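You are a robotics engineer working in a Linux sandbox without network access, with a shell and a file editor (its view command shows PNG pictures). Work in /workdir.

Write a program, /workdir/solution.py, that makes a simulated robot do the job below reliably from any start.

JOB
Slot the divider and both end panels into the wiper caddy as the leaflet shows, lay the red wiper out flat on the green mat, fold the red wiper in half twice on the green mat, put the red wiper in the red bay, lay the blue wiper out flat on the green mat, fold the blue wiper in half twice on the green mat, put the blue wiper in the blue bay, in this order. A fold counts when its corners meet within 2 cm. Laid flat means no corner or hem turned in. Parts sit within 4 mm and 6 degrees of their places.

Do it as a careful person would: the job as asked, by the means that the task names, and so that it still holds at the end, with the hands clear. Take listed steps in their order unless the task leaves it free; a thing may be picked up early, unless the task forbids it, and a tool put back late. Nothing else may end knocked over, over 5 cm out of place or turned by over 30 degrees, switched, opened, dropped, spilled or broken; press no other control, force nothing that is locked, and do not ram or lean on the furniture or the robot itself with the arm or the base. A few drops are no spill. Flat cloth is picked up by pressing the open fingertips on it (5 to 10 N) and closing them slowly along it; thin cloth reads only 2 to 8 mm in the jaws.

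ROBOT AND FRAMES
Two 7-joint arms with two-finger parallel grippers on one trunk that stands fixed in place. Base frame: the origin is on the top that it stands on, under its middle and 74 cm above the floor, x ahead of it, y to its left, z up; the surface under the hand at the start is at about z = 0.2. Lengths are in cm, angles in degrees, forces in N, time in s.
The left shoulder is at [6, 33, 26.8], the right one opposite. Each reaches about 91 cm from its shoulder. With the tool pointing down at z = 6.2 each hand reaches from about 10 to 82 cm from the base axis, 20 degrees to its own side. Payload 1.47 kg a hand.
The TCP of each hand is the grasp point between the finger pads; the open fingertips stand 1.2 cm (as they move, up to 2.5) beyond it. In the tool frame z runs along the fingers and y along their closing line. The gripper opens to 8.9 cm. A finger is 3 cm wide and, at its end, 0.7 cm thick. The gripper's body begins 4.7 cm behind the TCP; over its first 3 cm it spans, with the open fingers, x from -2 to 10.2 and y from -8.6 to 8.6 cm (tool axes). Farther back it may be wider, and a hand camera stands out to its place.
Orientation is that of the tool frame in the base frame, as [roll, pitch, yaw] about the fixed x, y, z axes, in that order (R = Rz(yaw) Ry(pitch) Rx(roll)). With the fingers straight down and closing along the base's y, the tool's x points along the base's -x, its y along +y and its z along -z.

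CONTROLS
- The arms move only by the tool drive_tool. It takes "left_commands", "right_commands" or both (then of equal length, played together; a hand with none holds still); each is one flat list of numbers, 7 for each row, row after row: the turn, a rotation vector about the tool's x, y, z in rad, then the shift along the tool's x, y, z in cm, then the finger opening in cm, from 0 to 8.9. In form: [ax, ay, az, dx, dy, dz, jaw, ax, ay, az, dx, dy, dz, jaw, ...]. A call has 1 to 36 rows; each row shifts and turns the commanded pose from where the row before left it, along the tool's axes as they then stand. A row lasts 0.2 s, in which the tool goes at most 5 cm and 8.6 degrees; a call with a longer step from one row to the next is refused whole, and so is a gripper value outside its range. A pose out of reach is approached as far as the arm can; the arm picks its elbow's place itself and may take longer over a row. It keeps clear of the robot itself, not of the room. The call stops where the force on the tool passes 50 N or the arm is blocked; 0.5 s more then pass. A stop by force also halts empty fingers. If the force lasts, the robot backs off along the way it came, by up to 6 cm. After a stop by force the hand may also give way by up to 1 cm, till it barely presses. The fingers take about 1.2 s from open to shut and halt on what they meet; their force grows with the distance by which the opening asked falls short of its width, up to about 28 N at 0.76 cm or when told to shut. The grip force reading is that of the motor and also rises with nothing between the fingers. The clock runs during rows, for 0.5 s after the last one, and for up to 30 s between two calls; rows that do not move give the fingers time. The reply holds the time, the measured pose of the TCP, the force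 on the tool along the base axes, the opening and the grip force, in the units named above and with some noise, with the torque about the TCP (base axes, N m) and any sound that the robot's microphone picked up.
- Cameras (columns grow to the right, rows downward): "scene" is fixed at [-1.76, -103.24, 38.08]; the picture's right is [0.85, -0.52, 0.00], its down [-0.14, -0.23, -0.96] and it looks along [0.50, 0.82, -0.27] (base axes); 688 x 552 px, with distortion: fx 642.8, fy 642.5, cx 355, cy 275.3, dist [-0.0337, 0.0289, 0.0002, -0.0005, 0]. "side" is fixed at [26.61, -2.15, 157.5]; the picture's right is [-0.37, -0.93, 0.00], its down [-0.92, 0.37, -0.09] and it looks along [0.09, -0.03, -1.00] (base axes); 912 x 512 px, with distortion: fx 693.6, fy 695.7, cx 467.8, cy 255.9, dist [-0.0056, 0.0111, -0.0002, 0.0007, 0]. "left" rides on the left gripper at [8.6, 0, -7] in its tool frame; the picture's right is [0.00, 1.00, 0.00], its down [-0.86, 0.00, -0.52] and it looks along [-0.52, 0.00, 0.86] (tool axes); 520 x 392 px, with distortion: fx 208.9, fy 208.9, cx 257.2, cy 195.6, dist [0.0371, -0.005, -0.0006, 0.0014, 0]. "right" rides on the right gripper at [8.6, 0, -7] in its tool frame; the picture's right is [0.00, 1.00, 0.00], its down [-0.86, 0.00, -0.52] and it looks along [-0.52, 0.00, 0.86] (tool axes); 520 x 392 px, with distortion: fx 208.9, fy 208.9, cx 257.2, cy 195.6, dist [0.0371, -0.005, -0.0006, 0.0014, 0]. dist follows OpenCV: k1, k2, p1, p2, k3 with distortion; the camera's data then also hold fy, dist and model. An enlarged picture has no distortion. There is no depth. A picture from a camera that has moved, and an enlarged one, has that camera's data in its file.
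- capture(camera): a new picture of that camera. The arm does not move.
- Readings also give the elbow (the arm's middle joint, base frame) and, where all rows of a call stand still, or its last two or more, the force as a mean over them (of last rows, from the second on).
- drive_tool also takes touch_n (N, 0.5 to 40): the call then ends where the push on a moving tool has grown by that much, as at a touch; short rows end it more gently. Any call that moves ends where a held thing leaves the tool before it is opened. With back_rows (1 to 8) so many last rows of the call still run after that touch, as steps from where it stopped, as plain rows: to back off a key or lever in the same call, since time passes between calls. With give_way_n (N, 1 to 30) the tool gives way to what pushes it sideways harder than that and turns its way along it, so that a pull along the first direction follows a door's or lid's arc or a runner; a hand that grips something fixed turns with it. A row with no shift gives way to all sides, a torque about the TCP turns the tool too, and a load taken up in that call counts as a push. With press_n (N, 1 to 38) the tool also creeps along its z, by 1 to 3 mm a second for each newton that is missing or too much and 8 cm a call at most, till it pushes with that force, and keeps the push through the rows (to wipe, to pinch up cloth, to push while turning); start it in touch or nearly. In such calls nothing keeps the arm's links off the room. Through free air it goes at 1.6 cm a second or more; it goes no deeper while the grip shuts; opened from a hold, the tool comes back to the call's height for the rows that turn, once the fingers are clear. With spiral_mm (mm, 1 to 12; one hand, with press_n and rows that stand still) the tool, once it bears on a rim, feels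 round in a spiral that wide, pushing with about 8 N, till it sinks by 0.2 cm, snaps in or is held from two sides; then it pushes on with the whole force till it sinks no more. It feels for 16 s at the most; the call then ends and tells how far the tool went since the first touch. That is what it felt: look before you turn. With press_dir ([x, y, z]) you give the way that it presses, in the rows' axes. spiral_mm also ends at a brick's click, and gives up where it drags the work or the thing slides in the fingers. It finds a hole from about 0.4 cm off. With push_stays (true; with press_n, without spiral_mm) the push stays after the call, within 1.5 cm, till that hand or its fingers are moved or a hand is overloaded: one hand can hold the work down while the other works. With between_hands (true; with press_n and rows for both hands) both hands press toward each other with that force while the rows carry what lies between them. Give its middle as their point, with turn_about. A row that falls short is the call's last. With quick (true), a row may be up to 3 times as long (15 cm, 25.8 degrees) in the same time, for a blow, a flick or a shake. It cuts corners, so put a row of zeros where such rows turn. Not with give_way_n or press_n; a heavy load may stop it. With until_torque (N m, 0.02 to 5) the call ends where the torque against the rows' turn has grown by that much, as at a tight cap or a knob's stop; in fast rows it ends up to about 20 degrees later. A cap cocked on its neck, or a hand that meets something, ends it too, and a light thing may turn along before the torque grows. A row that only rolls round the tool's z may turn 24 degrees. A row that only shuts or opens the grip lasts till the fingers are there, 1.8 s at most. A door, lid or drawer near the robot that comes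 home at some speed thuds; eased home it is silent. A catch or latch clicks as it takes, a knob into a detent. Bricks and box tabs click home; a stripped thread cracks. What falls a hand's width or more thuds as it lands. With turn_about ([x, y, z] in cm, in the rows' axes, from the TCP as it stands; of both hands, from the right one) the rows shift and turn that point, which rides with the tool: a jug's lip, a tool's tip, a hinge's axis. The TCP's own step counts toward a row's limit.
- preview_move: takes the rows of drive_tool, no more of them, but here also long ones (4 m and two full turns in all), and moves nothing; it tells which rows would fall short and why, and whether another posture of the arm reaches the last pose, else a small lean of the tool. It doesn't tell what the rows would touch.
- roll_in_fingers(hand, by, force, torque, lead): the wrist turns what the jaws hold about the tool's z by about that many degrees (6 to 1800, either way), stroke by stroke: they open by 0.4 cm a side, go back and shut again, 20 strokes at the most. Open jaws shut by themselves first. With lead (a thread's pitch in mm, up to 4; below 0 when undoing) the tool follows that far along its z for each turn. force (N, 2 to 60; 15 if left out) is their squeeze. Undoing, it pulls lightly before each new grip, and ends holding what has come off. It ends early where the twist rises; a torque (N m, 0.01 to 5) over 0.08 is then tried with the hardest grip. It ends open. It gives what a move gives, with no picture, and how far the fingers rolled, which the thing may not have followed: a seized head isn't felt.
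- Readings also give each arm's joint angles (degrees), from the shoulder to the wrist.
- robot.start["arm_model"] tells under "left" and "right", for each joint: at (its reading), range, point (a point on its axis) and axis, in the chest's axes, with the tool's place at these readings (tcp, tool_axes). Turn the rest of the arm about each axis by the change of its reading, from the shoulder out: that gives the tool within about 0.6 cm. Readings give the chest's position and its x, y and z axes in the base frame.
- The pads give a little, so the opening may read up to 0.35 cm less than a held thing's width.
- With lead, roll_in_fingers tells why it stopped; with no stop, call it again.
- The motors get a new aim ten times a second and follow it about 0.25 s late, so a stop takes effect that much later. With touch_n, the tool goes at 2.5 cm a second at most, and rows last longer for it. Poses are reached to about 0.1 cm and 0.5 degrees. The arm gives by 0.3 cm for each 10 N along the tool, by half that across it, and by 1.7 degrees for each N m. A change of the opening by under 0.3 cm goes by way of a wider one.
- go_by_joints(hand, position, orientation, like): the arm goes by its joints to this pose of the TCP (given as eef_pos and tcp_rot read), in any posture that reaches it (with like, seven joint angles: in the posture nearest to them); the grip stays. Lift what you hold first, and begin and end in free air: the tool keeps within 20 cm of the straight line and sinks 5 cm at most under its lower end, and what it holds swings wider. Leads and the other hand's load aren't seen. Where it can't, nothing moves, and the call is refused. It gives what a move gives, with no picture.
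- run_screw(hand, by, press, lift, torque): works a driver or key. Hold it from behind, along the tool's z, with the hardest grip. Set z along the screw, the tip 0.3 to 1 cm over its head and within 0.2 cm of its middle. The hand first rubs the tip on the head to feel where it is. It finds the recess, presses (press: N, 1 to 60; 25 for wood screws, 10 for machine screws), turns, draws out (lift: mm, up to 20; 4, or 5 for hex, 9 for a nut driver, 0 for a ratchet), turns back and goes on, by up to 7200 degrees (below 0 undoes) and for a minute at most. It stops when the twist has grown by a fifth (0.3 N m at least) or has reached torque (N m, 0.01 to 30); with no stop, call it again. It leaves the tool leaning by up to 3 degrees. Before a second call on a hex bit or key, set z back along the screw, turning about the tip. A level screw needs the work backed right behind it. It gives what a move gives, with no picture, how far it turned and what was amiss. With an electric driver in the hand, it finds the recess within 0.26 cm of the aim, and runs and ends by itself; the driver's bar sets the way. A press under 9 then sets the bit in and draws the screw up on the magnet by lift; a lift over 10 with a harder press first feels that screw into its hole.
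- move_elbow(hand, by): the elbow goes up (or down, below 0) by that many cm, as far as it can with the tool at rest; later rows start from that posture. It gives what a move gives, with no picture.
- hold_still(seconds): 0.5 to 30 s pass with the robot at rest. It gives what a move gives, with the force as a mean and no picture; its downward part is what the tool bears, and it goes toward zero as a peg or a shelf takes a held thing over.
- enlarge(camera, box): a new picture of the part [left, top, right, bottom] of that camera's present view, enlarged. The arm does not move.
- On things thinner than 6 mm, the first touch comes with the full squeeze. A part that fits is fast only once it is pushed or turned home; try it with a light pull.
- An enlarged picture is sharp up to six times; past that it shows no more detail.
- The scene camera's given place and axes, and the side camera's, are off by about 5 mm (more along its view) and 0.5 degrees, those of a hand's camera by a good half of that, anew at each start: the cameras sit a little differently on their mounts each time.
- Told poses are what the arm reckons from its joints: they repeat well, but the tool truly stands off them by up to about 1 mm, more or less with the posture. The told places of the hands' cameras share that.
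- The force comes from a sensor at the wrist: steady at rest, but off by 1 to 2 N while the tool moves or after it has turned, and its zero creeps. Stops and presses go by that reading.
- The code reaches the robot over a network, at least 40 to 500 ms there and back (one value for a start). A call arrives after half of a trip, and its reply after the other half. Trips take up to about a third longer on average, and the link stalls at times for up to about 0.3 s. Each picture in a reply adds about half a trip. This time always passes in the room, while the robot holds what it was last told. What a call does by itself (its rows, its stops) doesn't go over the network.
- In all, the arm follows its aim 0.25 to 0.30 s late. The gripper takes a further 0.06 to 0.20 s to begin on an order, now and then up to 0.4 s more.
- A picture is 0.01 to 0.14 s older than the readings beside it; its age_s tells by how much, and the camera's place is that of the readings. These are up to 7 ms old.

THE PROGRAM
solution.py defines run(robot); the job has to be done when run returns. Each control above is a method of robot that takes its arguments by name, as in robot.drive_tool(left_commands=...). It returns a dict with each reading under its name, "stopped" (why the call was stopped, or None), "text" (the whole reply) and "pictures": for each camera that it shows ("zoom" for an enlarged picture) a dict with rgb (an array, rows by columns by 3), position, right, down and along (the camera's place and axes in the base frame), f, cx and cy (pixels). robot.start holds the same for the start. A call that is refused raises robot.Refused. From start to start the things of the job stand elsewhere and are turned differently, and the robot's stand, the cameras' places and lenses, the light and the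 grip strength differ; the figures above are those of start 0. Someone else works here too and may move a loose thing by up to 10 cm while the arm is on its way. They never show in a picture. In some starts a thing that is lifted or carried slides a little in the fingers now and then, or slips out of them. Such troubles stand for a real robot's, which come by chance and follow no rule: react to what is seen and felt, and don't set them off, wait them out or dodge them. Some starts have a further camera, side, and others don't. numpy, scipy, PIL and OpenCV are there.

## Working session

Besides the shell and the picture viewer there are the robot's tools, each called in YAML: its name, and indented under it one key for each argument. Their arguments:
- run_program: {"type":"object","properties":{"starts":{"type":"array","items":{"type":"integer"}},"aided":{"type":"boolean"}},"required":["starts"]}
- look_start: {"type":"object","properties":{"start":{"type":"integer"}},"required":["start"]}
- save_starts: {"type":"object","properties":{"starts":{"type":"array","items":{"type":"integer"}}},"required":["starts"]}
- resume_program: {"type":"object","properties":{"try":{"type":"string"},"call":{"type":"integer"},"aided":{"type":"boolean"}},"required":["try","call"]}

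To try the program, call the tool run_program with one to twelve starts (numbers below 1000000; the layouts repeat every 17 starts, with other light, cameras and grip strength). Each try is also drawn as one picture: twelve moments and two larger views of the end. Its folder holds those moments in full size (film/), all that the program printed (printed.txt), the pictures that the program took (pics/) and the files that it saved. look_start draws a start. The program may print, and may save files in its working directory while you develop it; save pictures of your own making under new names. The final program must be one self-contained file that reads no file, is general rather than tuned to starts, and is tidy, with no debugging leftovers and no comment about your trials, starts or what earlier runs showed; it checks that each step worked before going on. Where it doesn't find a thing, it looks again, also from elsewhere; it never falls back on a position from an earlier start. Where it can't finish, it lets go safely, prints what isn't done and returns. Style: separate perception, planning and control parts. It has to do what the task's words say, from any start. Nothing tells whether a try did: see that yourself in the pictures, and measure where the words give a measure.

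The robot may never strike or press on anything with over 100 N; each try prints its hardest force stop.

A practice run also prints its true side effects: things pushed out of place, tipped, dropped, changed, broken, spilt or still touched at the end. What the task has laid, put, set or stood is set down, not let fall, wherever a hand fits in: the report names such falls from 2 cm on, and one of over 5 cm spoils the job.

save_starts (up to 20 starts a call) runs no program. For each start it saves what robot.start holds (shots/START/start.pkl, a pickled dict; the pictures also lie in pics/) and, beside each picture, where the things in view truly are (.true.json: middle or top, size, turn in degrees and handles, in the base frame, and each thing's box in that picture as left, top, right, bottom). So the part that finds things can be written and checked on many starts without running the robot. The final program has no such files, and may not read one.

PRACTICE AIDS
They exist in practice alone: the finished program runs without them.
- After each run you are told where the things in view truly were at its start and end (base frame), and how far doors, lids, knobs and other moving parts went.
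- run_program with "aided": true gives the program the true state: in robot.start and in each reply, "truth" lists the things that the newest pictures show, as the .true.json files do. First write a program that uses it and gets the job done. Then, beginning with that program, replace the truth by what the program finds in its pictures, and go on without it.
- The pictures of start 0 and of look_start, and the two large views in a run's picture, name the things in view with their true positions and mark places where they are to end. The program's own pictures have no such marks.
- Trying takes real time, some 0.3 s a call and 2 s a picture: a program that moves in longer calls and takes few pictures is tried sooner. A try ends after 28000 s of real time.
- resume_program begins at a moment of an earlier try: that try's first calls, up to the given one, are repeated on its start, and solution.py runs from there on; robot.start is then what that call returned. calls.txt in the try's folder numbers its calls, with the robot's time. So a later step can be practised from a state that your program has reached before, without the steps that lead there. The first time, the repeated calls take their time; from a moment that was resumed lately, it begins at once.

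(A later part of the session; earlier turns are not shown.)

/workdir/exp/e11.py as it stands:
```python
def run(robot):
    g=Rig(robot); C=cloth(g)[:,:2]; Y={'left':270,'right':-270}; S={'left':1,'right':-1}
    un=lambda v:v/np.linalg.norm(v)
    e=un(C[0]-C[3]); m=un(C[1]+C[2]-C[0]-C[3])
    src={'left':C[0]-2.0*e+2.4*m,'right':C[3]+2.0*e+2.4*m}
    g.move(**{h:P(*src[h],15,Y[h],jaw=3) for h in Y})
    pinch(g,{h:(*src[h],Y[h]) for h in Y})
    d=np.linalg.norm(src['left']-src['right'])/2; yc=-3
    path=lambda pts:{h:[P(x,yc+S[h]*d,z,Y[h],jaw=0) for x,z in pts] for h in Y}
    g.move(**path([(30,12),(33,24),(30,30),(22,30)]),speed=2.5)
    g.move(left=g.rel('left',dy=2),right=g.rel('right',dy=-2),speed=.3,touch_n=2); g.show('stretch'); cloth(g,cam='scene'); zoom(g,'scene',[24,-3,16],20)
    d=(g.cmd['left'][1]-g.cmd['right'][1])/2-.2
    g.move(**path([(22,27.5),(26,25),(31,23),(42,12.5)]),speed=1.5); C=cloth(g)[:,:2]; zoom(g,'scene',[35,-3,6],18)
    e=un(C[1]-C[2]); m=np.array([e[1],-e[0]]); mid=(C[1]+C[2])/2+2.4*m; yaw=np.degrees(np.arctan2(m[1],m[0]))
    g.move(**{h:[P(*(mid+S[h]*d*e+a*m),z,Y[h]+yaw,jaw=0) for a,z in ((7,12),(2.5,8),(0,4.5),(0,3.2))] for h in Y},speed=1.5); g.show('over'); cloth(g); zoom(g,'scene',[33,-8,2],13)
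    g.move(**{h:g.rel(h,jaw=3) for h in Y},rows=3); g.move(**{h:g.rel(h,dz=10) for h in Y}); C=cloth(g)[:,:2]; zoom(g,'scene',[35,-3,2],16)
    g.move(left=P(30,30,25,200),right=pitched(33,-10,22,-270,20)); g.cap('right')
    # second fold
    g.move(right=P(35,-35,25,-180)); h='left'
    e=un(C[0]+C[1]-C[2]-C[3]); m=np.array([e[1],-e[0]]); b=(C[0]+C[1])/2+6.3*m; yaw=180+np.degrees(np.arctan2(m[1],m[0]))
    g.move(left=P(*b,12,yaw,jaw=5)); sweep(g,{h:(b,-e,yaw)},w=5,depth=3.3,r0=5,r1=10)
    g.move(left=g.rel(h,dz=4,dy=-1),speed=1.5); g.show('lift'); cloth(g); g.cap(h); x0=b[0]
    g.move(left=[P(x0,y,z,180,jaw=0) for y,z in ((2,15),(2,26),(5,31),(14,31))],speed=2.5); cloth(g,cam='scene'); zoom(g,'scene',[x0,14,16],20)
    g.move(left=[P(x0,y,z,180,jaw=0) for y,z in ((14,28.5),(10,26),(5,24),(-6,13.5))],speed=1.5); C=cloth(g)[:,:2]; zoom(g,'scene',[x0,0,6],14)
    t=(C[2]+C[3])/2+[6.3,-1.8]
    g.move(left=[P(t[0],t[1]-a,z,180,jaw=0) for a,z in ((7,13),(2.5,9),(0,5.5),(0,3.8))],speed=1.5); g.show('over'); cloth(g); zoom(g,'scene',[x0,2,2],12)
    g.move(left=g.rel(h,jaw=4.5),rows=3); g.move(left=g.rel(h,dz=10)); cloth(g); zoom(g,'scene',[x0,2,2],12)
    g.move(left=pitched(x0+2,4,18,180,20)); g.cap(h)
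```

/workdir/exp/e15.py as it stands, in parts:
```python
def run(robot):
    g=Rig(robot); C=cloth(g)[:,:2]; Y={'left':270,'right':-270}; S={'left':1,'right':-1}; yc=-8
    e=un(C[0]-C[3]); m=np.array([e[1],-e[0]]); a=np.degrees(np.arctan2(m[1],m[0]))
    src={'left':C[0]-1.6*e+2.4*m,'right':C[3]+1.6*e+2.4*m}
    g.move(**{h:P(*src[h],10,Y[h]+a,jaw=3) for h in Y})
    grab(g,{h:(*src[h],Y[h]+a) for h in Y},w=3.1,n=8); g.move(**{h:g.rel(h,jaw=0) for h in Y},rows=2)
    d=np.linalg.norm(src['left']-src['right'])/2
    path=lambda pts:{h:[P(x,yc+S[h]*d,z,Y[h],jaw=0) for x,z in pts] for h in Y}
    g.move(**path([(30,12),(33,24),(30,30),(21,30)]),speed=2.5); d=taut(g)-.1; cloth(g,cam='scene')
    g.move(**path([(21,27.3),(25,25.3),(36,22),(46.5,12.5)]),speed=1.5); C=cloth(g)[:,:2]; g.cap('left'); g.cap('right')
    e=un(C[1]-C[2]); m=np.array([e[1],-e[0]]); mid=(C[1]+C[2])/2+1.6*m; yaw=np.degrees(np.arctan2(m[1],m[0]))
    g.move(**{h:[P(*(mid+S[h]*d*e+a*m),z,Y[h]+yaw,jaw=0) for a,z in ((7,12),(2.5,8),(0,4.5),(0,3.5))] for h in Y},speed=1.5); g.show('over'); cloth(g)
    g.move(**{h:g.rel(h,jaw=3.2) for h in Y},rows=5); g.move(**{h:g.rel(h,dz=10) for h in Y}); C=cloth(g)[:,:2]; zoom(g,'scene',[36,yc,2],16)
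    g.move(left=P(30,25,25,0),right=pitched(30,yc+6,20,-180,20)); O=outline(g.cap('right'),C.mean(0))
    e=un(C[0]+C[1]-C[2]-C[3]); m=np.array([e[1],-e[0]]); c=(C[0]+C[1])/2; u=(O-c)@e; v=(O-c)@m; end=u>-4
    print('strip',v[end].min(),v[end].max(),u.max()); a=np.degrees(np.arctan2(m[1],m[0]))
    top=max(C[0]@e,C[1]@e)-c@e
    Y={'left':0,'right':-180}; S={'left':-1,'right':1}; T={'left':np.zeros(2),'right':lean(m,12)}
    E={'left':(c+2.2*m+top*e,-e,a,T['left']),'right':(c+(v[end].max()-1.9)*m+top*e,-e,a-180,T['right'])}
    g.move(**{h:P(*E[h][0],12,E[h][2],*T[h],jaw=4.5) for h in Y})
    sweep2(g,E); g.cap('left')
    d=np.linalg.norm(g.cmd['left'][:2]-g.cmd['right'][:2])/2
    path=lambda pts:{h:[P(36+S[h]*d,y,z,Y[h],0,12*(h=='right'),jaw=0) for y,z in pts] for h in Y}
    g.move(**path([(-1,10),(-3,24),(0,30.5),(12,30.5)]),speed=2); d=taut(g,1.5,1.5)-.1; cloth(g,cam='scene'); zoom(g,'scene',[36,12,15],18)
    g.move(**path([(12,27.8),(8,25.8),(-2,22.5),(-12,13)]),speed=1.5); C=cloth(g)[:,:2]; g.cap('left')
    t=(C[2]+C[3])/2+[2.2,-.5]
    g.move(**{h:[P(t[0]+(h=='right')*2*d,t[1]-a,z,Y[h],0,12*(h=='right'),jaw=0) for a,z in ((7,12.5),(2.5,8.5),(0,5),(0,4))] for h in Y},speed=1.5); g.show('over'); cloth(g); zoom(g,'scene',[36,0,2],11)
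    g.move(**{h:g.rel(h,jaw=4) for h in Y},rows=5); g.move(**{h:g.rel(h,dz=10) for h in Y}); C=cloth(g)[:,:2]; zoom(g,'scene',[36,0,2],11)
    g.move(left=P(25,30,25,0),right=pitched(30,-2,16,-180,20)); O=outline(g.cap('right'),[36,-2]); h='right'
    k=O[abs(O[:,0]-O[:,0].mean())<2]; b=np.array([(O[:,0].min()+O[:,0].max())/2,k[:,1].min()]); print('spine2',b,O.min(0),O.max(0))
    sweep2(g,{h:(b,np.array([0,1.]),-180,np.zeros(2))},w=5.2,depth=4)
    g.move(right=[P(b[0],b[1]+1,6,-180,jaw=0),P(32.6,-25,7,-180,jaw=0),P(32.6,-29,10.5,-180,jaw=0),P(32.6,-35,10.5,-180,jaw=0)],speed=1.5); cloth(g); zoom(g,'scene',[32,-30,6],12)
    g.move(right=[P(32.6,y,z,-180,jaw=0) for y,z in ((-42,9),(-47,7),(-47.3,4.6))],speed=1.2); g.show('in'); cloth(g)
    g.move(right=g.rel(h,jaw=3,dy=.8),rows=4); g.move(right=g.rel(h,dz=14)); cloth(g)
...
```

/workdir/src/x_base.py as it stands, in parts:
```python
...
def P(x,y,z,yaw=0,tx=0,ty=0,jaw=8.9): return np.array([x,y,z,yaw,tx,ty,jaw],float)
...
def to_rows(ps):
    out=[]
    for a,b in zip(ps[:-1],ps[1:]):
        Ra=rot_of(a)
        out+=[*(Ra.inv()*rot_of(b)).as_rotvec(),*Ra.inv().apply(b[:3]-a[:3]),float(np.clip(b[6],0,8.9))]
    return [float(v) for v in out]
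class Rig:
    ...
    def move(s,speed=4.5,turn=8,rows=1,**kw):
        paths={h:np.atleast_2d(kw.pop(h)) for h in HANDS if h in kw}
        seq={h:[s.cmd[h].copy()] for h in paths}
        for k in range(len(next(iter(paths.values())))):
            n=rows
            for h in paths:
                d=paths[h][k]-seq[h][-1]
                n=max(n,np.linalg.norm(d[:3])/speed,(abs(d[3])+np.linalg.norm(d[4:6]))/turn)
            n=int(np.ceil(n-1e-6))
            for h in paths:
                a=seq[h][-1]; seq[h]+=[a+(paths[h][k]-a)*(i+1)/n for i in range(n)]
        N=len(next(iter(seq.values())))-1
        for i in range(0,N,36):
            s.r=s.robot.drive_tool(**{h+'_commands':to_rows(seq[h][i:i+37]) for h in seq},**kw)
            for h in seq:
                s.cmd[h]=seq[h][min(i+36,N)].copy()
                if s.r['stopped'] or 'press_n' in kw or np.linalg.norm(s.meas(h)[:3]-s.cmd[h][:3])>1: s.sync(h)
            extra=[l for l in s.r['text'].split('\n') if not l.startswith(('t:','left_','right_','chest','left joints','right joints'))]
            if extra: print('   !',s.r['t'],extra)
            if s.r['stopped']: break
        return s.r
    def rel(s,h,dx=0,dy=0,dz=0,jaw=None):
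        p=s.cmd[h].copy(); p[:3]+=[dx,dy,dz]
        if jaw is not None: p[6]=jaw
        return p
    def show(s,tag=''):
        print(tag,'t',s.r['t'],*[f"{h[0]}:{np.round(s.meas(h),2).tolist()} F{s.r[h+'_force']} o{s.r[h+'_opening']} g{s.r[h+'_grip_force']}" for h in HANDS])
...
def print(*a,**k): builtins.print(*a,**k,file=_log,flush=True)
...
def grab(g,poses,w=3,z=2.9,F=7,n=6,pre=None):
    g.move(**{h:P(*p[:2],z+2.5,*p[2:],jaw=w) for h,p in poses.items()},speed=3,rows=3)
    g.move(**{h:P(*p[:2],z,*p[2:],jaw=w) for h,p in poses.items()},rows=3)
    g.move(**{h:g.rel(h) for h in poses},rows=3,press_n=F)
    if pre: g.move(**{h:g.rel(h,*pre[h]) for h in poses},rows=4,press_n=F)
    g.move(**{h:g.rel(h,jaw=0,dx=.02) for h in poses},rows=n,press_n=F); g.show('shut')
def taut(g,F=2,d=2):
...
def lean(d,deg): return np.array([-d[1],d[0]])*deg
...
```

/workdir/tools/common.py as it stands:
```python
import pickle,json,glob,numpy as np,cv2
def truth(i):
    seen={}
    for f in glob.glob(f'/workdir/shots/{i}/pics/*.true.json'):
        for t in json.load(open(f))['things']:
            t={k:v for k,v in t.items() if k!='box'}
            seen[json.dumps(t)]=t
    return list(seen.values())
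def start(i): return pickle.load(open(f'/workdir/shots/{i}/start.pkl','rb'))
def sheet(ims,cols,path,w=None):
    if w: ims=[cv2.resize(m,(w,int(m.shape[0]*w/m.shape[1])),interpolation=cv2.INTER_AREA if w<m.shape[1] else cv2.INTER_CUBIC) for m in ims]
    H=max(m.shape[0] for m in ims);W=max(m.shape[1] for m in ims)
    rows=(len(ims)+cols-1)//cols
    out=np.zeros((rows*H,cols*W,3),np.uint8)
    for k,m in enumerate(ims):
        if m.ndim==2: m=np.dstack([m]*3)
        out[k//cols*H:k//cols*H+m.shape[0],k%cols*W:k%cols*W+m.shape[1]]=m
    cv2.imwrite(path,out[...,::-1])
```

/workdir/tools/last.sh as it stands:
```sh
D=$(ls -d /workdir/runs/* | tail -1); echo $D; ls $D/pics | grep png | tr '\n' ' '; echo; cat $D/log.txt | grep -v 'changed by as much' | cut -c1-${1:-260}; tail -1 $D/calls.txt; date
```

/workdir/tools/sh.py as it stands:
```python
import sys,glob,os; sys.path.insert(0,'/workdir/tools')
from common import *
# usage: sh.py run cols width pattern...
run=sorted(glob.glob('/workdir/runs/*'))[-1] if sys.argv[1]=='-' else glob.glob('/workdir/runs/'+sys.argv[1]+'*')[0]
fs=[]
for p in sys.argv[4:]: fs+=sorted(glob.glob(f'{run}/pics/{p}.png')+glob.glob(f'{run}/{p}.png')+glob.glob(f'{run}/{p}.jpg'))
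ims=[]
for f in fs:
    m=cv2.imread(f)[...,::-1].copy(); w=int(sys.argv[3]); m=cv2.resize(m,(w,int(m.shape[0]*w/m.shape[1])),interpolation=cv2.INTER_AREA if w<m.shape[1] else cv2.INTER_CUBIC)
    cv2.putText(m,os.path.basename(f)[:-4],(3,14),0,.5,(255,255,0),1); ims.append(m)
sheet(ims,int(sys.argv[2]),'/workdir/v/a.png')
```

resume_program:
  try: "018_start0"
  call: 141
  aided: true

```text
start 0: the program ran to its end; ended at 291 s after 63 calls; force stops 5, the hardest at 56 N; side effects: none; picture: runs/019_start0/film.png
truly, at the start (base frame, cm): caddy end panel middle [24.2, -4.3, 4.5], turned -141.0 degrees; caddy divider middle [24.1, -22.2, 2.7], turned 8.0 degrees; caddy end panel middle [41.3, -18.9, 4.5], turned -111.0 degrees; red wiper middle [25.8, 26.7, 1.8], its own corners [[33.6, 17.7, 0.1], [29.2, 27.1, 0.1], [24.3, 36.8, 0.1], [23.5, 18.6, 0.6]], 24% lying open; green mat top [47.3, -19.0, 0.2], turned 90.0 degrees; red bay top [32.6, -41.0, 0.6], turned 90.0 degrees; blue wiper middle [53.6, 26.9, 1.7], its own corners [[60.3, 21.1, 0.1], [55.9, 27.6, 0.1], [44.2, 37.1, 0.1], [54.5, 22.0, 2.5]], 24% lying open; blue bay top [50.4, -41.0, 0.6], turned 90.0 degrees; wiper caddy leaflet middle [61.0, -8.4, 13.5], turned -91.0 degrees; wiper caddy middle [41.5, -41.0, 3.0], turned -90.0 degrees
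truly, at the end (base frame, cm): caddy end panel middle [23.6, -40.3, 4.9], turned -91.0 degrees; caddy divider middle [41.4, -40.6, 3.1], turned 88.0 degrees; caddy end panel middle [59.2, -41.0, 4.9], turned 88.0 degrees; red wiper middle [33.9, -43.8, 2.7], its own corners [[29.0, -41.6, 2.0], [39.1, -36.0, 1.5], [32.1, -36.4, 0.8], [25.4, -36.2, 0.9]], 26% lying open; green mat top [47.3, -19.0, 0.2], turned 90.0 degrees; red bay top [32.5, -40.3, 0.6], turned 89.0 degrees; blue wiper middle [53.6, 26.9, 1.7], its own corners [[60.3, 21.1, 0.1], [55.9, 27.6, 0.1], [44.2, 37.1, 0.1], [54.5, 22.0, 2.5]], 24% lying open; blue bay top [50.3, -40.7, 0.6], turned 89.0 degrees; wiper caddy middle [41.4, -40.5, 3.0], turned -91.0 degrees; red hose plug middle [24.2, -58.6, 0.8], turned 0.0 degrees; red hose plug middle [32.2, -58.6, 0.8], turned 0.0 degrees; blue hose plug middle [28.2, -64.1, 0.8], turned 0.0 degrees; blue hose plug middle [36.2, -64.1, 0.8], turned 0.0 degrees; yellow hose plug middle [40.2, -70.6, 0.8], turned 0.0 degrees
```

```bash
cd /workdir && sh tools/last.sh 230; python tools/sh.py - 3 480 '*zoom*' '*right*' '*left*'
```

```text
/workdir/runs/019_start0
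173_side.png 184_scene.png 187_side.png 188_left.png 189_right.png 192_side.png 195_side.png 196_scene.png 197_zoom.png 199_right.png 207_left.png 210_scene.png 211_zoom.png 214_side.png 215_left.png 218_side.png 219_zoom.png 222_side.png 223_zoom.png 225_right.png 233_side.png 234_zoom.png 236_side.png 239_side.png 242_right.png 
   red wiper [[24.1, 12.6, 1.0], [51.0, 9.6, 1.4], [50.3, -16.3, 0.3], [22.8, -14.5, 0.5]] open 0.97 top 1.6 sides [27.1, 25.9, 27.6, 27.1]
shut t 198.3 l:[26.48, 10.79, 2.81, 267.3, -0.1, 0.0] F[-0.3, 0.6, 7.2] o0.11 g0.6 r:[25.25, -12.98, 2.8, -272.7, -0.1, 0.1] F[-7.7, -6.5, 35.9] o0.27 g2.7
   ! 200.3 ['stopped in row 3 (left hand): the held thing left the tool; the commanded pose is now the measured one']
taut t 202.5 l:[27.23, 11.6, 4.28, 267.9, -0.1, -0.1] F[0.3, 0.1, 0.2] o0.0 g22.7 r:[25.96, -16.43, 4.32, -272.1, 0.0, 0.0] F[0.3, 0.5, -0.2] o0.27 g2.7
   red wiper [[21.8, 8.7, 1.0], [48.1, 9.8, 1.6], [49.6, -17.1, 0.3], [25.5, -17.9, 0.4]] open 0.94 top 2.9 sides [26.3, 27.0, 24.1, 26.9]
   red wiper [[25.8, -22.4, 0.9], [36.2, -7.4, 1.2], [29.1, -31.3, 2.6], [45.8, -23.9, 8.6]] open 0.45 top 11.0 sides [18.3, 25.0, 19.2, 21.5]
over t 216.4 l:[38.0, -6.31, 3.3, 253.7, 0.3, 0.33] F[0.2, 0.1, 0.6] o0.0 g22.4 r:[30.39, -33.45, 3.67, -286.4, 0.58, -0.17] F[0.1, -13.3, 6.8] o0.19 g28.2
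   red wiper [[26.2, -21.5, 0.9], [32.5, -7.7, 0.9], [26.1, -31.1, 1.1], [28.7, -35.1, 0.7]] open 0.3 top 7.3 sides [15.2, 24.3, 4.8, 13.8]
   red wiper [[26.2, -21.5, 0.5], [32.4, -7.7, 0.9], [26.1, -30.7, 0.8], [27.6, -34.7, 0.7]] open 0.3 top 7.5 sides [15.1, 23.8, 4.3, 13.3]
strip -4.388601348139416 5.409985294045359 7.346939176697217
   ! 231.5 ['left hand out of reach, approached as far as the arm can: row 7 (row 7: the arm would meet the other arm; short by 4.4 cm and 1.0 degrees)']
   ! 232.4 ['left hand out of reach, approached as far as the arm can: row 1 (row 1: the arm would meet the other arm; short by 0.9 cm and 0.0 degrees)', 'stops so far: 1, the hardest at 55 N', 'stopped in row 2 (right hand): the 
   ! 233.6 ['left hand out of reach, approached as far as the arm can: row 2 (row 2: the arm would meet the other arm; short by 0.6 cm and 0.0 degrees)', 'stops so far: 2, the hardest at 55 N', 'stopped in row 3 (right hand): the 
   ! 234.8 ['stops so far: 2, the hardest at 55 N']
pressed t 234.8 l:[33.47, -0.48, 7.5, -2.71, -5.2, 2.15] F[-1.7, 1.3, 1.0] o4.43 g0.0 r:[32.27, -11.53, 4.91, -188.71, 4.7, 11.12] F[0.7, -2.3, -1.5] o4.43 g0.0
   ! 236.6 ['stops so far: 3, the hardest at 56 N', 'stopped in row 6 (right hand): the force on the tool passed its limit at 56 N (the readings are from after the stop) (hand on the other arm); the commanded pose is now the measu
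   ! 242.3 ['stops so far: 3, the hardest at 56 N']
shut t 242.3 l:[33.47, -4.03, 6.79, -3.42, -6.7, 1.81] F[-1.4, -1.3, -0.4] o0.0 g21.0 r:[32.1, -13.27, 3.24, -189.42, 3.99, 12.01] F[0.2, 0.6, 1.9] o0.27 g7.3
   ! 245.6 ['stops so far: 4, the hardest at 56 N', 'stopped in row 6 (right hand): the force on the tool passed its limit at 55 N (the readings are from after the stop) (hand on the other arm); the commanded pose is now the measu
taut t 246.4 l:[33.92, -0.14, 7.93, 3.87, -6.78, 2.46] F[0.2, 0.3, 0.4] o0.0 g21.3 r:[34.18, -9.48, 4.09, -182.37, 5.29, 10.7] F[0.5, -0.2, 0.5] o0.27 g7.7
   red wiper [[28.8, -17.1, 0.3], [34.2, -6.6, 1.7], [25.7, -25.0, 0.5], [28.2, -34.4, 2.4]] open 0.35 top 7.8 sides [11.9, 20.3, 9.9, 17.4]
   ! 254.5 ['stops so far: 4, the hardest at 56 N']
   ! 257.7 ['left hand out of reach, approached as far as the arm can: row 4 (row 4: the arm would meet the other arm; short by 0.9 cm and 0.0 degrees)', 'stops so far: 4, the hardest at 56 N']
   red wiper [[39.1, 8.4, 1.1], [40.7, -5.9, 11.8], [41.2, 7.1, 2.9], [39.9, -4.0, 0.3]] open 0.25 top 13.9 sides [17.9, 15.8, 11.5, 12.5]
   ! 261.8 ['stops so far: 5, the hardest at 56 N', 'stopped in row 17 (right hand): the force on the tool passed its limit at 50 N (the readings are from after the stop); the commanded pose is now the measured one']
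over t 261.8 l:[42.22, -1.73, 8.1, -1.3, -1.1, -0.08] F[0.9, 1.0, -1.1] o0.0 g21.1 r:[53.6, -0.75, 8.5, -181.05, 1.11, 6.18] F[-2.6, -0.7, 2.0] o0.27 g8.1
   red wiper [[39.8, 6.0, 0.4], [53.8, 1.0, 2.3], [43.7, 6.0, 2.0], [39.9, -4.2, 0.3]] open 0.23 top 6.9 sides [15.0, 11.3, 11.0, 10.2]
   ! 265.5 ['stops so far: 5, the hardest at 56 N']
   ! 266.6 ['stops so far: 5, the hardest at 56 N']
   red wiper [[39.8, 6.1, 0.4], [54.9, 1.5, 0.3], [43.7, 6.0, 2.0], [39.9, -4.2, 0.3]] open 0.25 top 5.3 sides [15.8, 12.2, 11.0, 10.3]
   ! 269.2 ['stops so far: 5, the hardest at 56 N']
spine2 [42.78494165 -4.24367269] [34.69218282 -5.40124939] [50.87770048  6.8203039 ]
   ! 271.1 ['stops so far: 5, the hardest at 56 N']
   ! 272.3 ['stops so far: 5, the hardest at 56 N']
   ! 273.5 ['stops so far: 5, the hardest at 56 N']
pressed t 273.5 l:[25.03, 29.96, 25.06, -0.2, 0.3, -0.1] F[0.1, -0.1, 0.1] o8.88 g0.0 r:[42.73, -2.83, 2.65, -179.82, 2.9, 0.91] F[-1.7, -0.2, 7.1] o5.24 g1.5
   ! 276.2 ['stops so far: 5, the hardest at 56 N']
   ! 277.2 ['stops so far: 5, the hardest at 56 N']
shut t 277.2 l:[25.03, 29.96, 25.06, -0.2, 0.3, -0.1] F[0.4, -0.1, 0.0] o8.88 g0.0 r:[42.92, -0.57, 3.02, -180.3, 4.8, 0.07] F[-0.7, -2.4, 6.6] o0.49 g17.9
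   ! 283.4 ['stops so far: 5, the hardest at 56 N']
   red wiper [[29.0, -29.0, 5.3], [36.9, -24.8, 1.9], [31.4, -27.3, 0.7], [25.2, -28.1, 0.3]] open 0.18 top 12.3 sides [9.6, 6.2, 6.3, 6.3]
   ! 287.0 ['stops so far: 5, the hardest at 56 N']
in t 287.0 l:[25.03, 29.96, 25.06, -0.2, 0.3, -0.1] F[0.5, 0.0, 0.5] o8.88 g0.0 r:[32.47, -47.34, 4.4, -179.9, -0.2, -0.0] F[-0.1, 0.0, 0.0] o0.35 g28.2
   red wiper [[29.1, -41.5, 1.8], [39.1, -35.9, 1.7], [32.1, -36.2, 0.8], [25.4, -36.1, 0.8]] open 0.24 top 7.7 sides [11.5, 7.1, 6.7, 6.6]
   ! 288.5 ['stops so far: 5, the hardest at 56 N']
   ! 289.9 ['stops so far: 5, the hardest at 56 N']
   red wiper [[29.0, -41.6, 2.0], [39.1, -36.0, 1.5], [32.1, -36.4, 0.8], [25.4, -36.2, 0.9]] open 0.26 top 7.6 sides [11.6, 7.0, 6.7, 6.6]
   ! 291.1 ['stops so far: 5, the hardest at 56 N']
204 291.2 s capture
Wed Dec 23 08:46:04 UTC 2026
```

View /workdir/v/a.png

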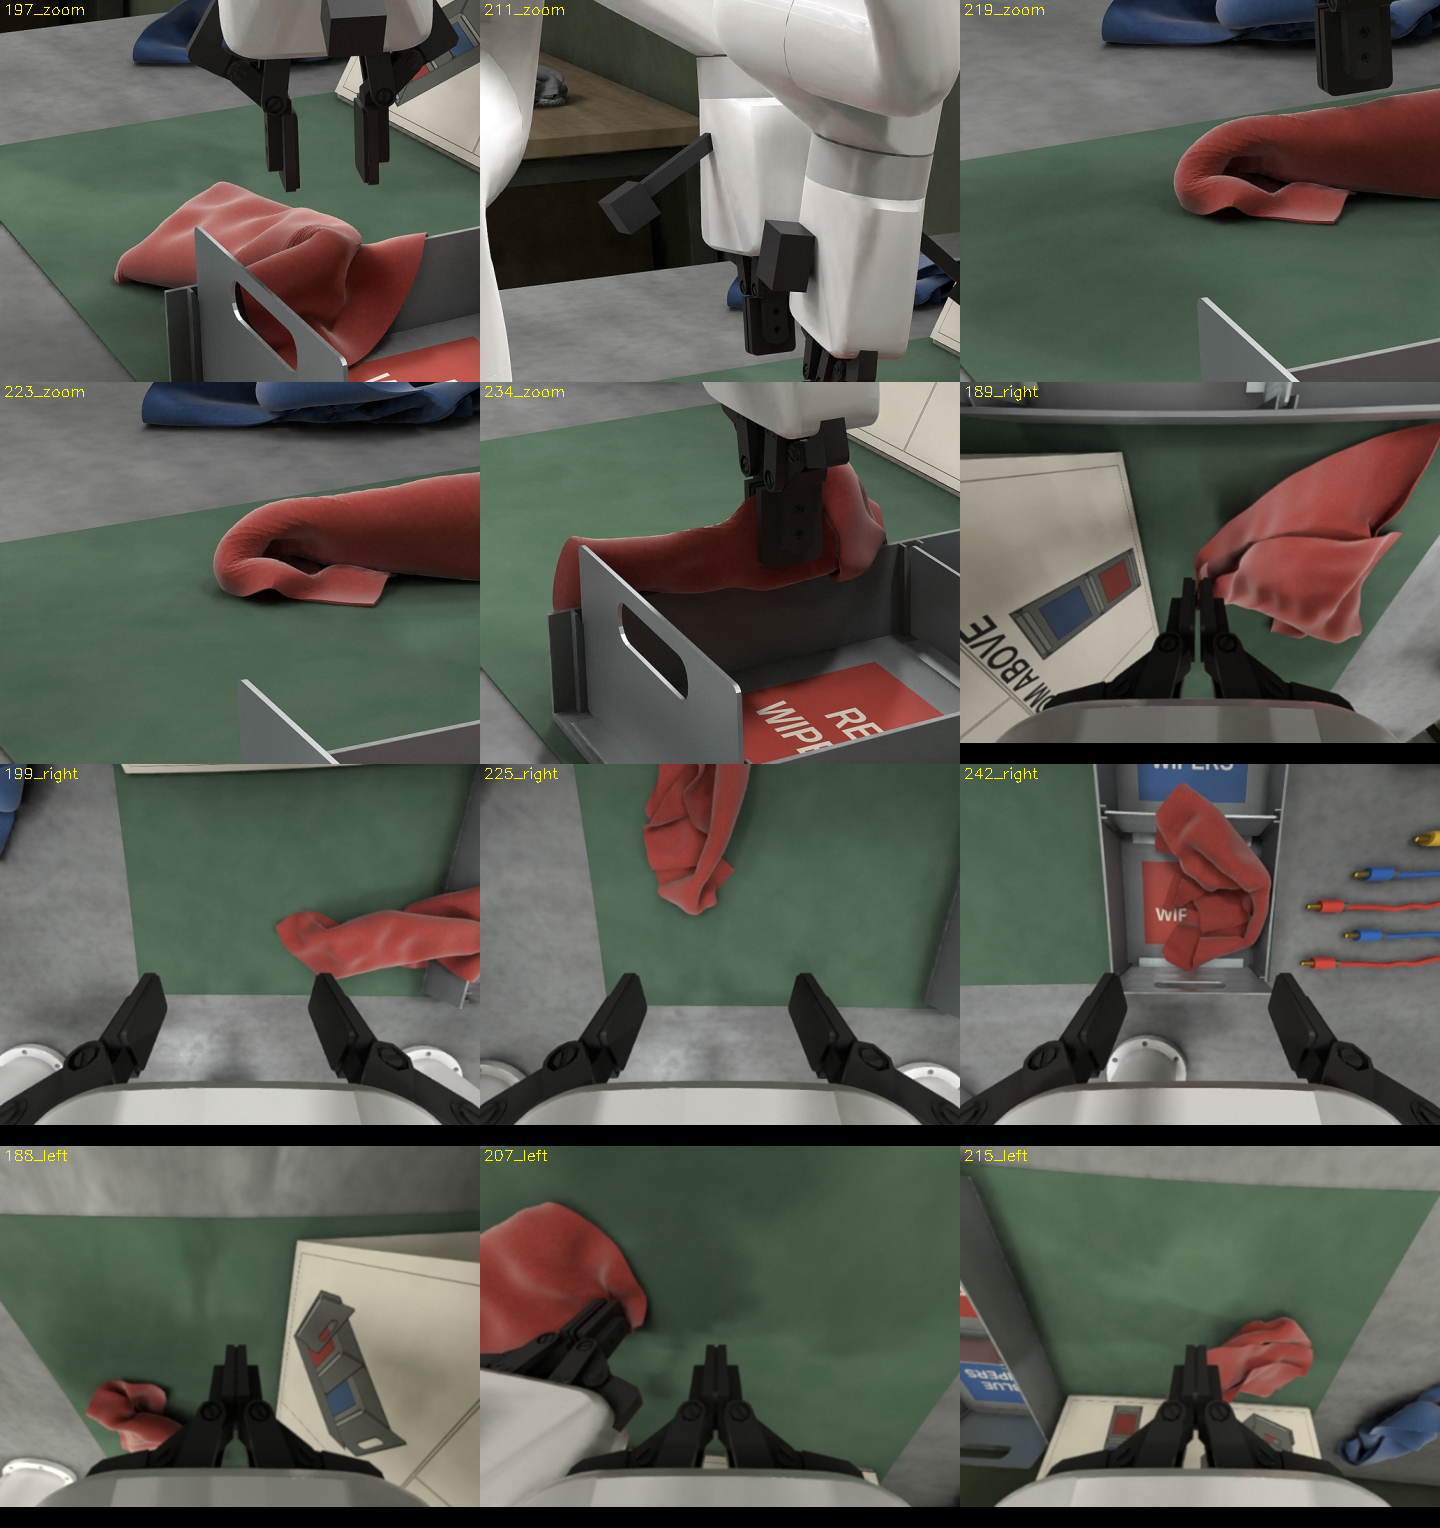

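```bash
cd /workdir && python - <<'EOF'
s=open('src/x_base.py').read()
s=s.replace("            if s.r['stopped']: break\n","            if s.r['stopped'] and 'touch_n' not in kw: raise RuntimeError(s.r['stopped'])\n            if s.r['stopped']: break\n")
s=s.replace("g.move(**{h:g.rel(h,jaw=0,dx=.02) for h in poses},rows=n,press_n=F); g.show('shut')","g.move(**{h:g.rel(h,jaw=0,dz=-.01) for h in poses},rows=n,press_n=F); g.show('shut')")
open('src/x_base.py','w').write(s)
s=open('exp/e15.py').read()
s=s.replace("w=3.1,n=8); g.move(**{h:g.rel(h,jaw=0) for h in Y},rows=2)","w=3.2,n=1)").replace("1.6*e+2.4*m","1.8*e+2.5*m")
open('exp/e15.py','w').write(s)
EOF
cat src/x_base.py exp/e15.py > solution.py
```

```text
(no output)
```

resume_program:
  try: "018_start0"
  call: 141
  aided: true

```text
start 0: the program crashed; ended at 229 s after 30 calls; force stops 0; side effects: none; picture: runs/020_start0/film.png
truly, at the start (base frame, cm): caddy end panel middle [24.2, -4.3, 4.5], turned -141.0 degrees; caddy divider middle [24.1, -22.2, 2.7], turned 8.0 degrees; caddy end panel middle [41.3, -18.9, 4.5], turned -111.0 degrees; red wiper middle [25.8, 26.7, 1.8], its own corners [[33.6, 17.7, 0.1], [29.2, 27.1, 0.1], [24.3, 36.8, 0.1], [23.5, 18.6, 0.6]], 24% lying open; green mat top [47.3, -19.0, 0.2], turned 90.0 degrees; red bay top [32.6, -41.0, 0.6], turned 90.0 degrees; blue wiper middle [53.6, 26.9, 1.7], its own corners [[60.3, 21.1, 0.1], [55.9, 27.6, 0.1], [44.2, 37.1, 0.1], [54.5, 22.0, 2.5]], 24% lying open; blue bay top [50.4, -41.0, 0.6], turned 90.0 degrees; wiper caddy leaflet middle [61.0, -8.4, 13.5], turned -91.0 degrees; wiper caddy middle [41.5, -41.0, 3.0], turned -90.0 degrees
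truly, at the end (base frame, cm): caddy end panel middle [23.7, -40.9, 4.9], turned -90.0 degrees; caddy divider middle [41.5, -41.0, 3.1], turned 90.0 degrees; caddy end panel middle [59.3, -41.0, 4.9], turned 90.0 degrees; red wiper middle [32.9, -8.0, 0.5], its own corners [[27.5, 5.7, 0.4], [27.3, 5.4, 0.3], [27.4, -21.8, 0.3], [26.3, -21.6, 0.4]], 50% lying open; green mat top [47.3, -19.0, 0.2], turned 90.0 degrees; red bay top [32.6, -41.0, 0.6], turned 90.0 degrees; blue wiper middle [53.6, 26.9, 1.7], its own corners [[60.3, 21.1, 0.1], [55.9, 27.6, 0.1], [44.2, 37.1, 0.1], [54.5, 22.0, 2.5]], 24% lying open; blue bay top [50.4, -41.0, 0.6], turned 90.0 degrees; wiper caddy leaflet middle [61.9, -8.5, 13.5], turned -88.0 degrees; wiper caddy middle [41.5, -41.0, 3.0], turned -90.0 degrees
Traceback (most recent call last):
  File "solution.py", line 164, in run
    g.move(**path([(-1,10),(-3,24),(0,30.5),(12,30.5)]),speed=2); d=taut(g,1.5,1.5)-.1; cloth(g,cam='scene'); zoom(g,'scene',[36,12,15],18)
    ~~~~~~^^^^^^^^^^^^^^^^^^^^^^^^^^^^^^^^^^^^^^^^^^^^^^^^^^^^^^
  File "solution.py", line 50, in move
    if s.r['stopped'] and 'touch_n' not in kw: raise RuntimeError(s.r['stopped'])
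                                               ^^^^^^^^^^^^^^^^^^^^^^^^^^^^^^^^^^
RuntimeError: stopped in row 1 (left hand): the arm was blocked (hand on the other arm); the commanded pose is now the measured one
```

```bash
cd /workdir && sh tools/last.sh 230; python tools/sh.py - 3 440 '*zoom*' '*right*' '*left*'
```

```text
/workdir/runs/020_start0
174_side.png 183_scene.png 185_side.png 186_left.png 187_right.png 189_side.png 193_side.png 194_scene.png 195_zoom.png 197_right.png 205_left.png 
   red wiper [[24.1, 12.6, 1.0], [51.0, 9.6, 1.4], [50.3, -16.3, 0.3], [22.8, -14.5, 0.5]] open 0.97 top 1.6 sides [27.1, 25.9, 27.6, 27.1]
shut t 192.0 l:[26.68, 10.46, 2.83, 267.1, -0.2, -0.09] F[-0.5, -1.2, 6.8] o0.24 g28.4 r:[25.49, -12.66, 2.85, -272.7, 0.29, -0.11] F[0.3, 2.0, 1.7] o0.19 g27.6
taut t 197.0 l:[20.9, 3.74, 29.84, 270.3, -0.1, -0.0] F[0.4, -3.9, -0.4] o0.24 g28.0 r:[20.95, -19.93, 29.73, -270.3, -0.2, 0.0] F[-0.4, 4.0, 0.0] o0.19 g27.9
   red wiper [[19.8, 5.7, 26.2], [22.6, 4.4, 4.1], [20.6, -22.0, 3.7], [20.2, -21.9, 26.0]] open 0.1 top 28.6 sides [22.3, 26.5, 22.3, 27.6]
   red wiper [[45.5, 5.8, 8.7], [27.4, 5.2, 0.3], [27.4, -21.8, 0.4], [45.7, -21.6, 8.8]] open 0.73 top 11.0 sides [20.0, 27.0, 20.1, 27.4]
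over t 206.6 l:[28.97, 3.55, 3.38, 269.8, -0.1, 0.2] F[0.2, -2.6, 0.0] o0.24 g27.6 r:[28.96, -20.06, 3.51, -269.7, -0.0, 0.2] F[-0.2, 2.8, 1.4] o0.19 g28.1
   red wiper [[27.6, 5.5, 0.5], [27.3, 5.4, 0.3], [27.4, -21.8, 0.3], [27.8, -21.9, 0.4]] open 0.46 top 2.1 sides [0.4, 27.2, 0.4, 27.4]
   red wiper [[27.5, 5.7, 0.4], [27.3, 5.4, 0.3], [27.4, -21.8, 0.3], [26.3, -21.6, 0.4]] open 0.5 top 2.5 sides [0.4, 27.2, 1.1, 27.3]
strip -0.01771269426930676 12.784839560533378 0.8451541651706325
   ! 221.1 ['left hand out of reach, approached as far as the arm can: row 6 (row 6: the arm would meet the other arm; short by 2.8 cm and 0.0 degrees)']
   ! 222.4 ['left hand out of reach, approached as far as the arm can: row 2 (row 2: the arm would meet the other arm; short by 2.7 cm and 1.0 degrees)']
   ! 223.6 ['left hand out of reach, approached as far as the arm can: row 1 (row 1: the arm would meet the other arm; short by 1.8 cm and 0.0 degrees)']
pressed t 224.7 l:[29.68, 6.56, 9.15, -1.5, -0.42, -0.89] F[-3.5, -1.4, 0.2] o4.51 g0.0 r:[37.96, 4.75, 5.25, -181.3, -2.37, 12.56] F[2.1, 0.4, -0.3] o4.51 g0.1
shut t 227.9 l:[29.5, 2.59, 8.1, -1.1, -5.3, 0.2] F[-4.2, 0.5, -1.3] o0.0 g21.1 r:[38.02, 2.32, 4.03, -181.09, -4.49, 12.3] F[2.5, -1.3, 0.8] o0.0 g22.0
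   ! 228.6 ['stops so far: 1', 'stopped in row 1 (left hand): the arm was blocked (hand on the other arm); the commanded pose is now the measured one']
171 228.6 s drive_tool
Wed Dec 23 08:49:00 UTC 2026
```

View /workdir/v/a.png

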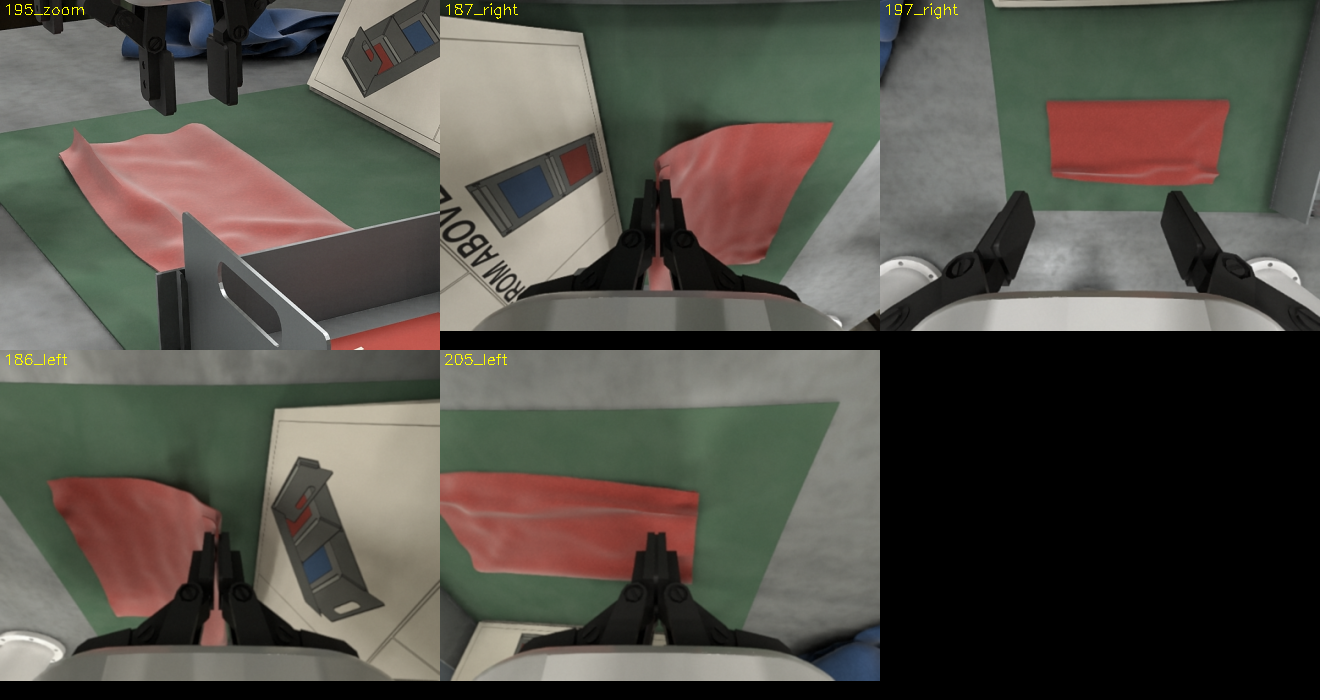

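```bash
cd /workdir && cat >> src/x_base.py <<'EOF'
def ok(g,**goal):
    r=g.robot.preview_move(**{h+'_commands':to_rows([g.cmd[h]]+[g.cmd[h]+(np.atleast_2d(p)[0]-g.cmd[h])*k for k in (.34,.67)]+list(np.atleast_2d(p))) for h,p in goal.items()})
    return r['text']
EOF
python - <<'EOF'
s=open('/workdir/exp/e15.py').read()
s=s.replace("+1.6*m; yaw","+3.8*m; yaw").replace("(0,3.5))","(0,3.2))")
s=s.replace("g.move(**{h:g.rel(h,jaw=3.2) for h in Y},rows=5);","g.move(**{h:g.rel(h) for h in Y},rows=3,press_n=4); g.move(**{h:g.rel(h,*(-1.5*m),jaw=3) for h in Y},rows=10,press_n=4); g.show('open');")
s=s.replace("T={'left':np.zeros(2),'right':lean(m,12)}\n","""L=None
    g.move(left=P(28,20,14,0,jaw=4.5),right=P(44,-8,14,-180,jaw=4.5))
    for D in (9,10,11):
        for l0,l1 in ((0,0),(0,10),(0,18),(0,25),(5,20),(10,10)):
            t=ok(g,left=[P(30,4,14,0,0,-l0,4.5),P(30,4,4,0,0,-l0,4.5)],right=[P(30+D,4,14,-180,0,l1,4.5),P(30+D,4,4,-180,0,l1,4.5)]); print(D,l0,l1,t[:150].replace(chr(10),' '))
    T={'left':np.zeros(2),'right':lean(m,22)}
""")
s=s.replace("c+2.2*m","c+1.7*m").replace("max()-1.9)","max()-1.0)").replace("12*(h=='right')","22*(h=='right')").replace("[2.2,-.5]","[1.7,-1.2]")
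open('/workdir/exp/e15.py','w').write(s)
s=open('/workdir/src/x_base.py').read()
s=s.replace("            if s.r['stopped'] and 'touch_n' not in kw:","            if 'other arm' in s.r['text'] or s.r['stopped'] and 'touch_n' not in kw:")
open('/workdir/src/x_base.py','w').write(s)
EOF
cat src/x_base.py exp/e15.py > solution.py
```

```text
(no output)
```

resume_program:
  try: "018_start0"
  call: 141
  aided: true

```text
start 0: the program ran to its end; ended at 284 s after 80 calls; force stops 0; side effects: none; picture: runs/021_start0/film.png
truly, at the start (base frame, cm): caddy end panel middle [24.2, -4.3, 4.5], turned -141.0 degrees; caddy divider middle [24.1, -22.2, 2.7], turned 8.0 degrees; caddy end panel middle [41.3, -18.9, 4.5], turned -111.0 degrees; red wiper middle [25.8, 26.7, 1.8], its own corners [[33.6, 17.7, 0.1], [29.2, 27.1, 0.1], [24.3, 36.8, 0.1], [23.5, 18.6, 0.6]], 24% lying open; green mat top [47.3, -19.0, 0.2], turned 90.0 degrees; red bay top [32.6, -41.0, 0.6], turned 90.0 degrees; blue wiper middle [53.6, 26.9, 1.7], its own corners [[60.3, 21.1, 0.1], [55.9, 27.6, 0.1], [44.2, 37.1, 0.1], [54.5, 22.0, 2.5]], 24% lying open; blue bay top [50.4, -41.0, 0.6], turned 90.0 degrees; wiper caddy leaflet middle [61.0, -8.4, 13.5], turned -91.0 degrees; wiper caddy middle [41.5, -41.0, 3.0], turned -90.0 degrees
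truly, at the end (base frame, cm): caddy end panel middle [23.7, -40.9, 4.9], turned -90.0 degrees; caddy divider middle [41.5, -41.0, 3.1], turned 90.0 degrees; caddy end panel middle [59.3, -41.0, 4.9], turned 90.0 degrees; red wiper middle [33.2, -43.0, 1.4], its own corners [[27.0, -34.4, 0.7], [38.2, -44.1, 1.2], [32.4, -35.4, 0.7], [23.9, -38.9, 3.1]], 29% lying open; green mat top [47.3, -19.0, 0.2], turned 90.0 degrees; red bay top [32.6, -41.0, 0.6], turned 90.0 degrees; blue wiper middle [53.6, 26.9, 1.7], its own corners [[60.3, 21.1, 0.1], [55.9, 27.6, 0.1], [44.2, 37.1, 0.1], [54.5, 22.0, 2.5]], 24% lying open; blue bay top [50.4, -41.0, 0.6], turned 90.0 degrees; wiper caddy middle [41.5, -41.0, 3.0], turned -90.0 degrees; red hose plug middle [24.2, -58.6, 0.8], turned 0.0 degrees; red hose plug middle [32.2, -58.6, 0.8], turned 0.0 degrees; blue hose plug middle [28.2, -64.1, 0.8], turned 0.0 degrees; blue hose plug middle [36.2, -64.1, 0.8], turned 0.0 degrees; yellow hose plug middle [40.2, -70.6, 0.8], turned 0.0 degrees
```

```bash
cd /workdir && sh tools/last.sh 200 | tail -n +7; python tools/sh.py - 3 440 '*zoom*' '*right*'
```

```text
   red wiper [[45.7, 6.0, 9.0], [27.1, 5.7, 0.3], [26.7, -21.2, 0.4], [45.8, -21.7, 8.8]] open 0.73 top 11.3 sides [20.5, 26.9, 20.9, 27.7]
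over t 210.6 l:[30.92, 4.28, 3.2, 269.1, 0.2, -0.2] F[-0.2, -0.4, -0.2] o0.27 g3.7 r:[30.52, -19.86, 3.29, -270.8, -0.2, 0.0] F[-0.1, 0.8, 0.2] o0.27 g5.0
   red wiper [[29.7, 6.1, 0.6], [27.1, 5.8, 0.3], [26.7, -21.2, 0.4], [29.2, -21.5, 0.4]] open 0.49 top 2.0 sides [2.6, 27.0, 2.5, 27.6]
open t 214.5 l:[29.61, 4.22, 2.93, 269.4, 0.09, -0.6] F[1.8, 0.4, 3.3] o2.97 g0.2 r:[29.18, -19.8, 2.96, -270.6, -0.4, -0.2] F[1.0, 0.5, 2.6] o3.0 g0.0
   red wiper [[27.3, 6.1, 0.7], [27.1, 5.9, 0.3], [26.7, -21.2, 0.3], [26.6, -21.4, 0.5]] open 0.49 top 1.5 sides [0.5, 27.1, 0.3, 27.5]
strip 0.28449775084254203 13.966259567949939 0.8417225899266513
9 0 0 left hand would fall short: row 3 (row 3: the arm would meet the other arm; short by 2.3 cm and 0.0 degrees; another posture of the arm reaches the la
9 0 10 every row is in reach
9 0 18 every row is in reach
9 0 25 every row is in reach
9 5 20 every row is in reach
9 10 10 every row is in reach
10 0 0 left hand would fall short: row 3 (row 3: the arm would meet the other arm; short by 2.0 cm and 0.0 degrees; another posture of the arm reaches the la
10 0 10 left hand would fall short: row 3, 4 (row 3: the arm would meet the other arm; short by 0.7 cm and 0.0 degrees; another posture of the arm reaches the
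10 0 18 every row is in reach
10 0 25 every row is in reach
10 5 20 every row is in reach
10 10 10 every row is in reach
11 0 0 left hand would fall short: row 3 (row 3: the arm would meet the other arm; short by 1.7 cm and 0.0 degrees; another posture of the arm reaches the la
11 0 10 left hand would fall short: row 4 (row 4: the arm would meet the other arm; short by 1.3 cm and 0.0 degrees; another posture of the arm reaches the la
11 0 18 every row is in reach
11 0 25 every row is in reach
11 5 20 every row is in reach
11 10 10 every row is in reach
pressed t 231.3 l:[28.73, 5.15, 2.65, -1.39, -2.28, 0.66] F[-3.8, 1.3, 7.8] o4.59 g1.9 r:[40.02, 4.94, 2.98, -180.91, -1.55, 22.33] F[-2.4, -1.5, 8.5] o4.51 g0.9
shut t 234.5 l:[28.91, 3.1, 2.84, -0.9, -4.8, 0.08] F[-1.5, 3.8, 10.7] o0.81 g25.5 r:[40.16, 3.01, 3.1, -181.09, -4.05, 22.0] F[-0.6, 4.0, 5.4] o0.35 g27.4
taut t 240.8 l:[30.23, 12.04, 30.28, -0.0, -0.3, -0.1] F[0.0, 0.0, -0.1] o0.84 g25.9 r:[41.62, 12.09, 29.9, -180.4, -0.79, 22.11] F[-0.6, 0.2, 0.1] o0.35 g27.9
   red wiper [[28.6, 12.1, 29.8], [39.3, 13.1, 18.3], [37.5, 11.4, 0.3], [28.3, 11.9, 2.7]] open 0.09 top 29.8 sides [15.7, 18.2, 9.5, 27.1]
   red wiper [[28.9, -12.1, 12.8], [40.8, -5.0, 4.4], [39.8, 12.2, 0.3], [28.3, 8.1, 0.4]] open 0.47 top 12.8 sides [16.2, 17.7, 12.2, 23.7]
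over t 250.7 l:[35.64, 8.98, 3.99, 0.1, 0.0, 0.0] F[0.2, 0.1, 0.0] o0.84 g25.1 r:[46.97, 9.14, 4.28, -180.2, 0.07, 20.2] F[-3.9, 0.6, 6.7] o0.35 g27.8
   red wiper [[34.2, 8.8, 3.5], [44.9, 3.4, 0.9], [39.9, 12.2, 0.3], [28.2, 8.0, 0.4]] open 0.26 top 4.1 sides [12.3, 10.1, 12.4, 6.8]
   red wiper [[34.4, 10.7, 0.3], [44.8, 3.3, 1.0], [39.9, 12.2, 0.3], [28.2, 8.0, 0.4]] open 0.29 top 3.5 sides [12.8, 10.2, 12.4, 6.8]
spine2 [38.59873111 -2.18510816] [28.66452776 -2.9144013 ] [48.53293446 11.95706775]
pressed t 266.5 l:[24.88, 30.03, 24.95, 0.1, -0.1, -0.1] F[0.1, -0.2, 0.2] o8.88 g0.1 r:[38.67, -0.73, 2.67, -179.99, 3.1, -0.2] F[-1.1, 0.6, 5.8] o5.24 g1.0
shut t 270.2 l:[24.88, 30.04, 24.95, 0.1, -0.1, -0.1] F[0.1, 0.0, 0.6] o8.88 g0.0 r:[38.75, 1.29, 3.08, -180.2, 4.4, -0.12] F[-0.5, -4.5, 8.9] o0.92 g25.7
   red wiper [[27.1, -24.9, 0.3], [38.2, -31.5, 6.0], [32.2, -25.6, 0.3], [23.2, -30.3, 0.4]] open 0.19 top 10.0 sides [14.1, 10.2, 10.2, 6.7]
in t 280.0 l:[24.88, 30.04, 24.95, 0.1, -0.1, -0.1] F[0.0, 0.2, 0.6] o8.88 g0.1 r:[32.64, -47.26, 4.2, -179.8, -0.0, 0.2] F[0.2, -0.4, 3.4] o0.81 g23.2
   red wiper [[27.0, -34.5, 0.7], [38.2, -44.1, 1.1], [32.4, -35.4, 0.7], [23.9, -38.8, 3.0]] open 0.27 top 4.4 sides [14.8, 10.5, 9.4, 5.8]
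   red wiper [[27.0, -34.4, 0.7], [38.2, -44.1, 1.2], [32.4, -35.4, 0.7], [23.9, -38.9, 3.1]] open 0.29 top 3.5 sides [14.8, 10.5, 9.5, 6.0]
221 284.2 s capture
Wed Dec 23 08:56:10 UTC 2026
```

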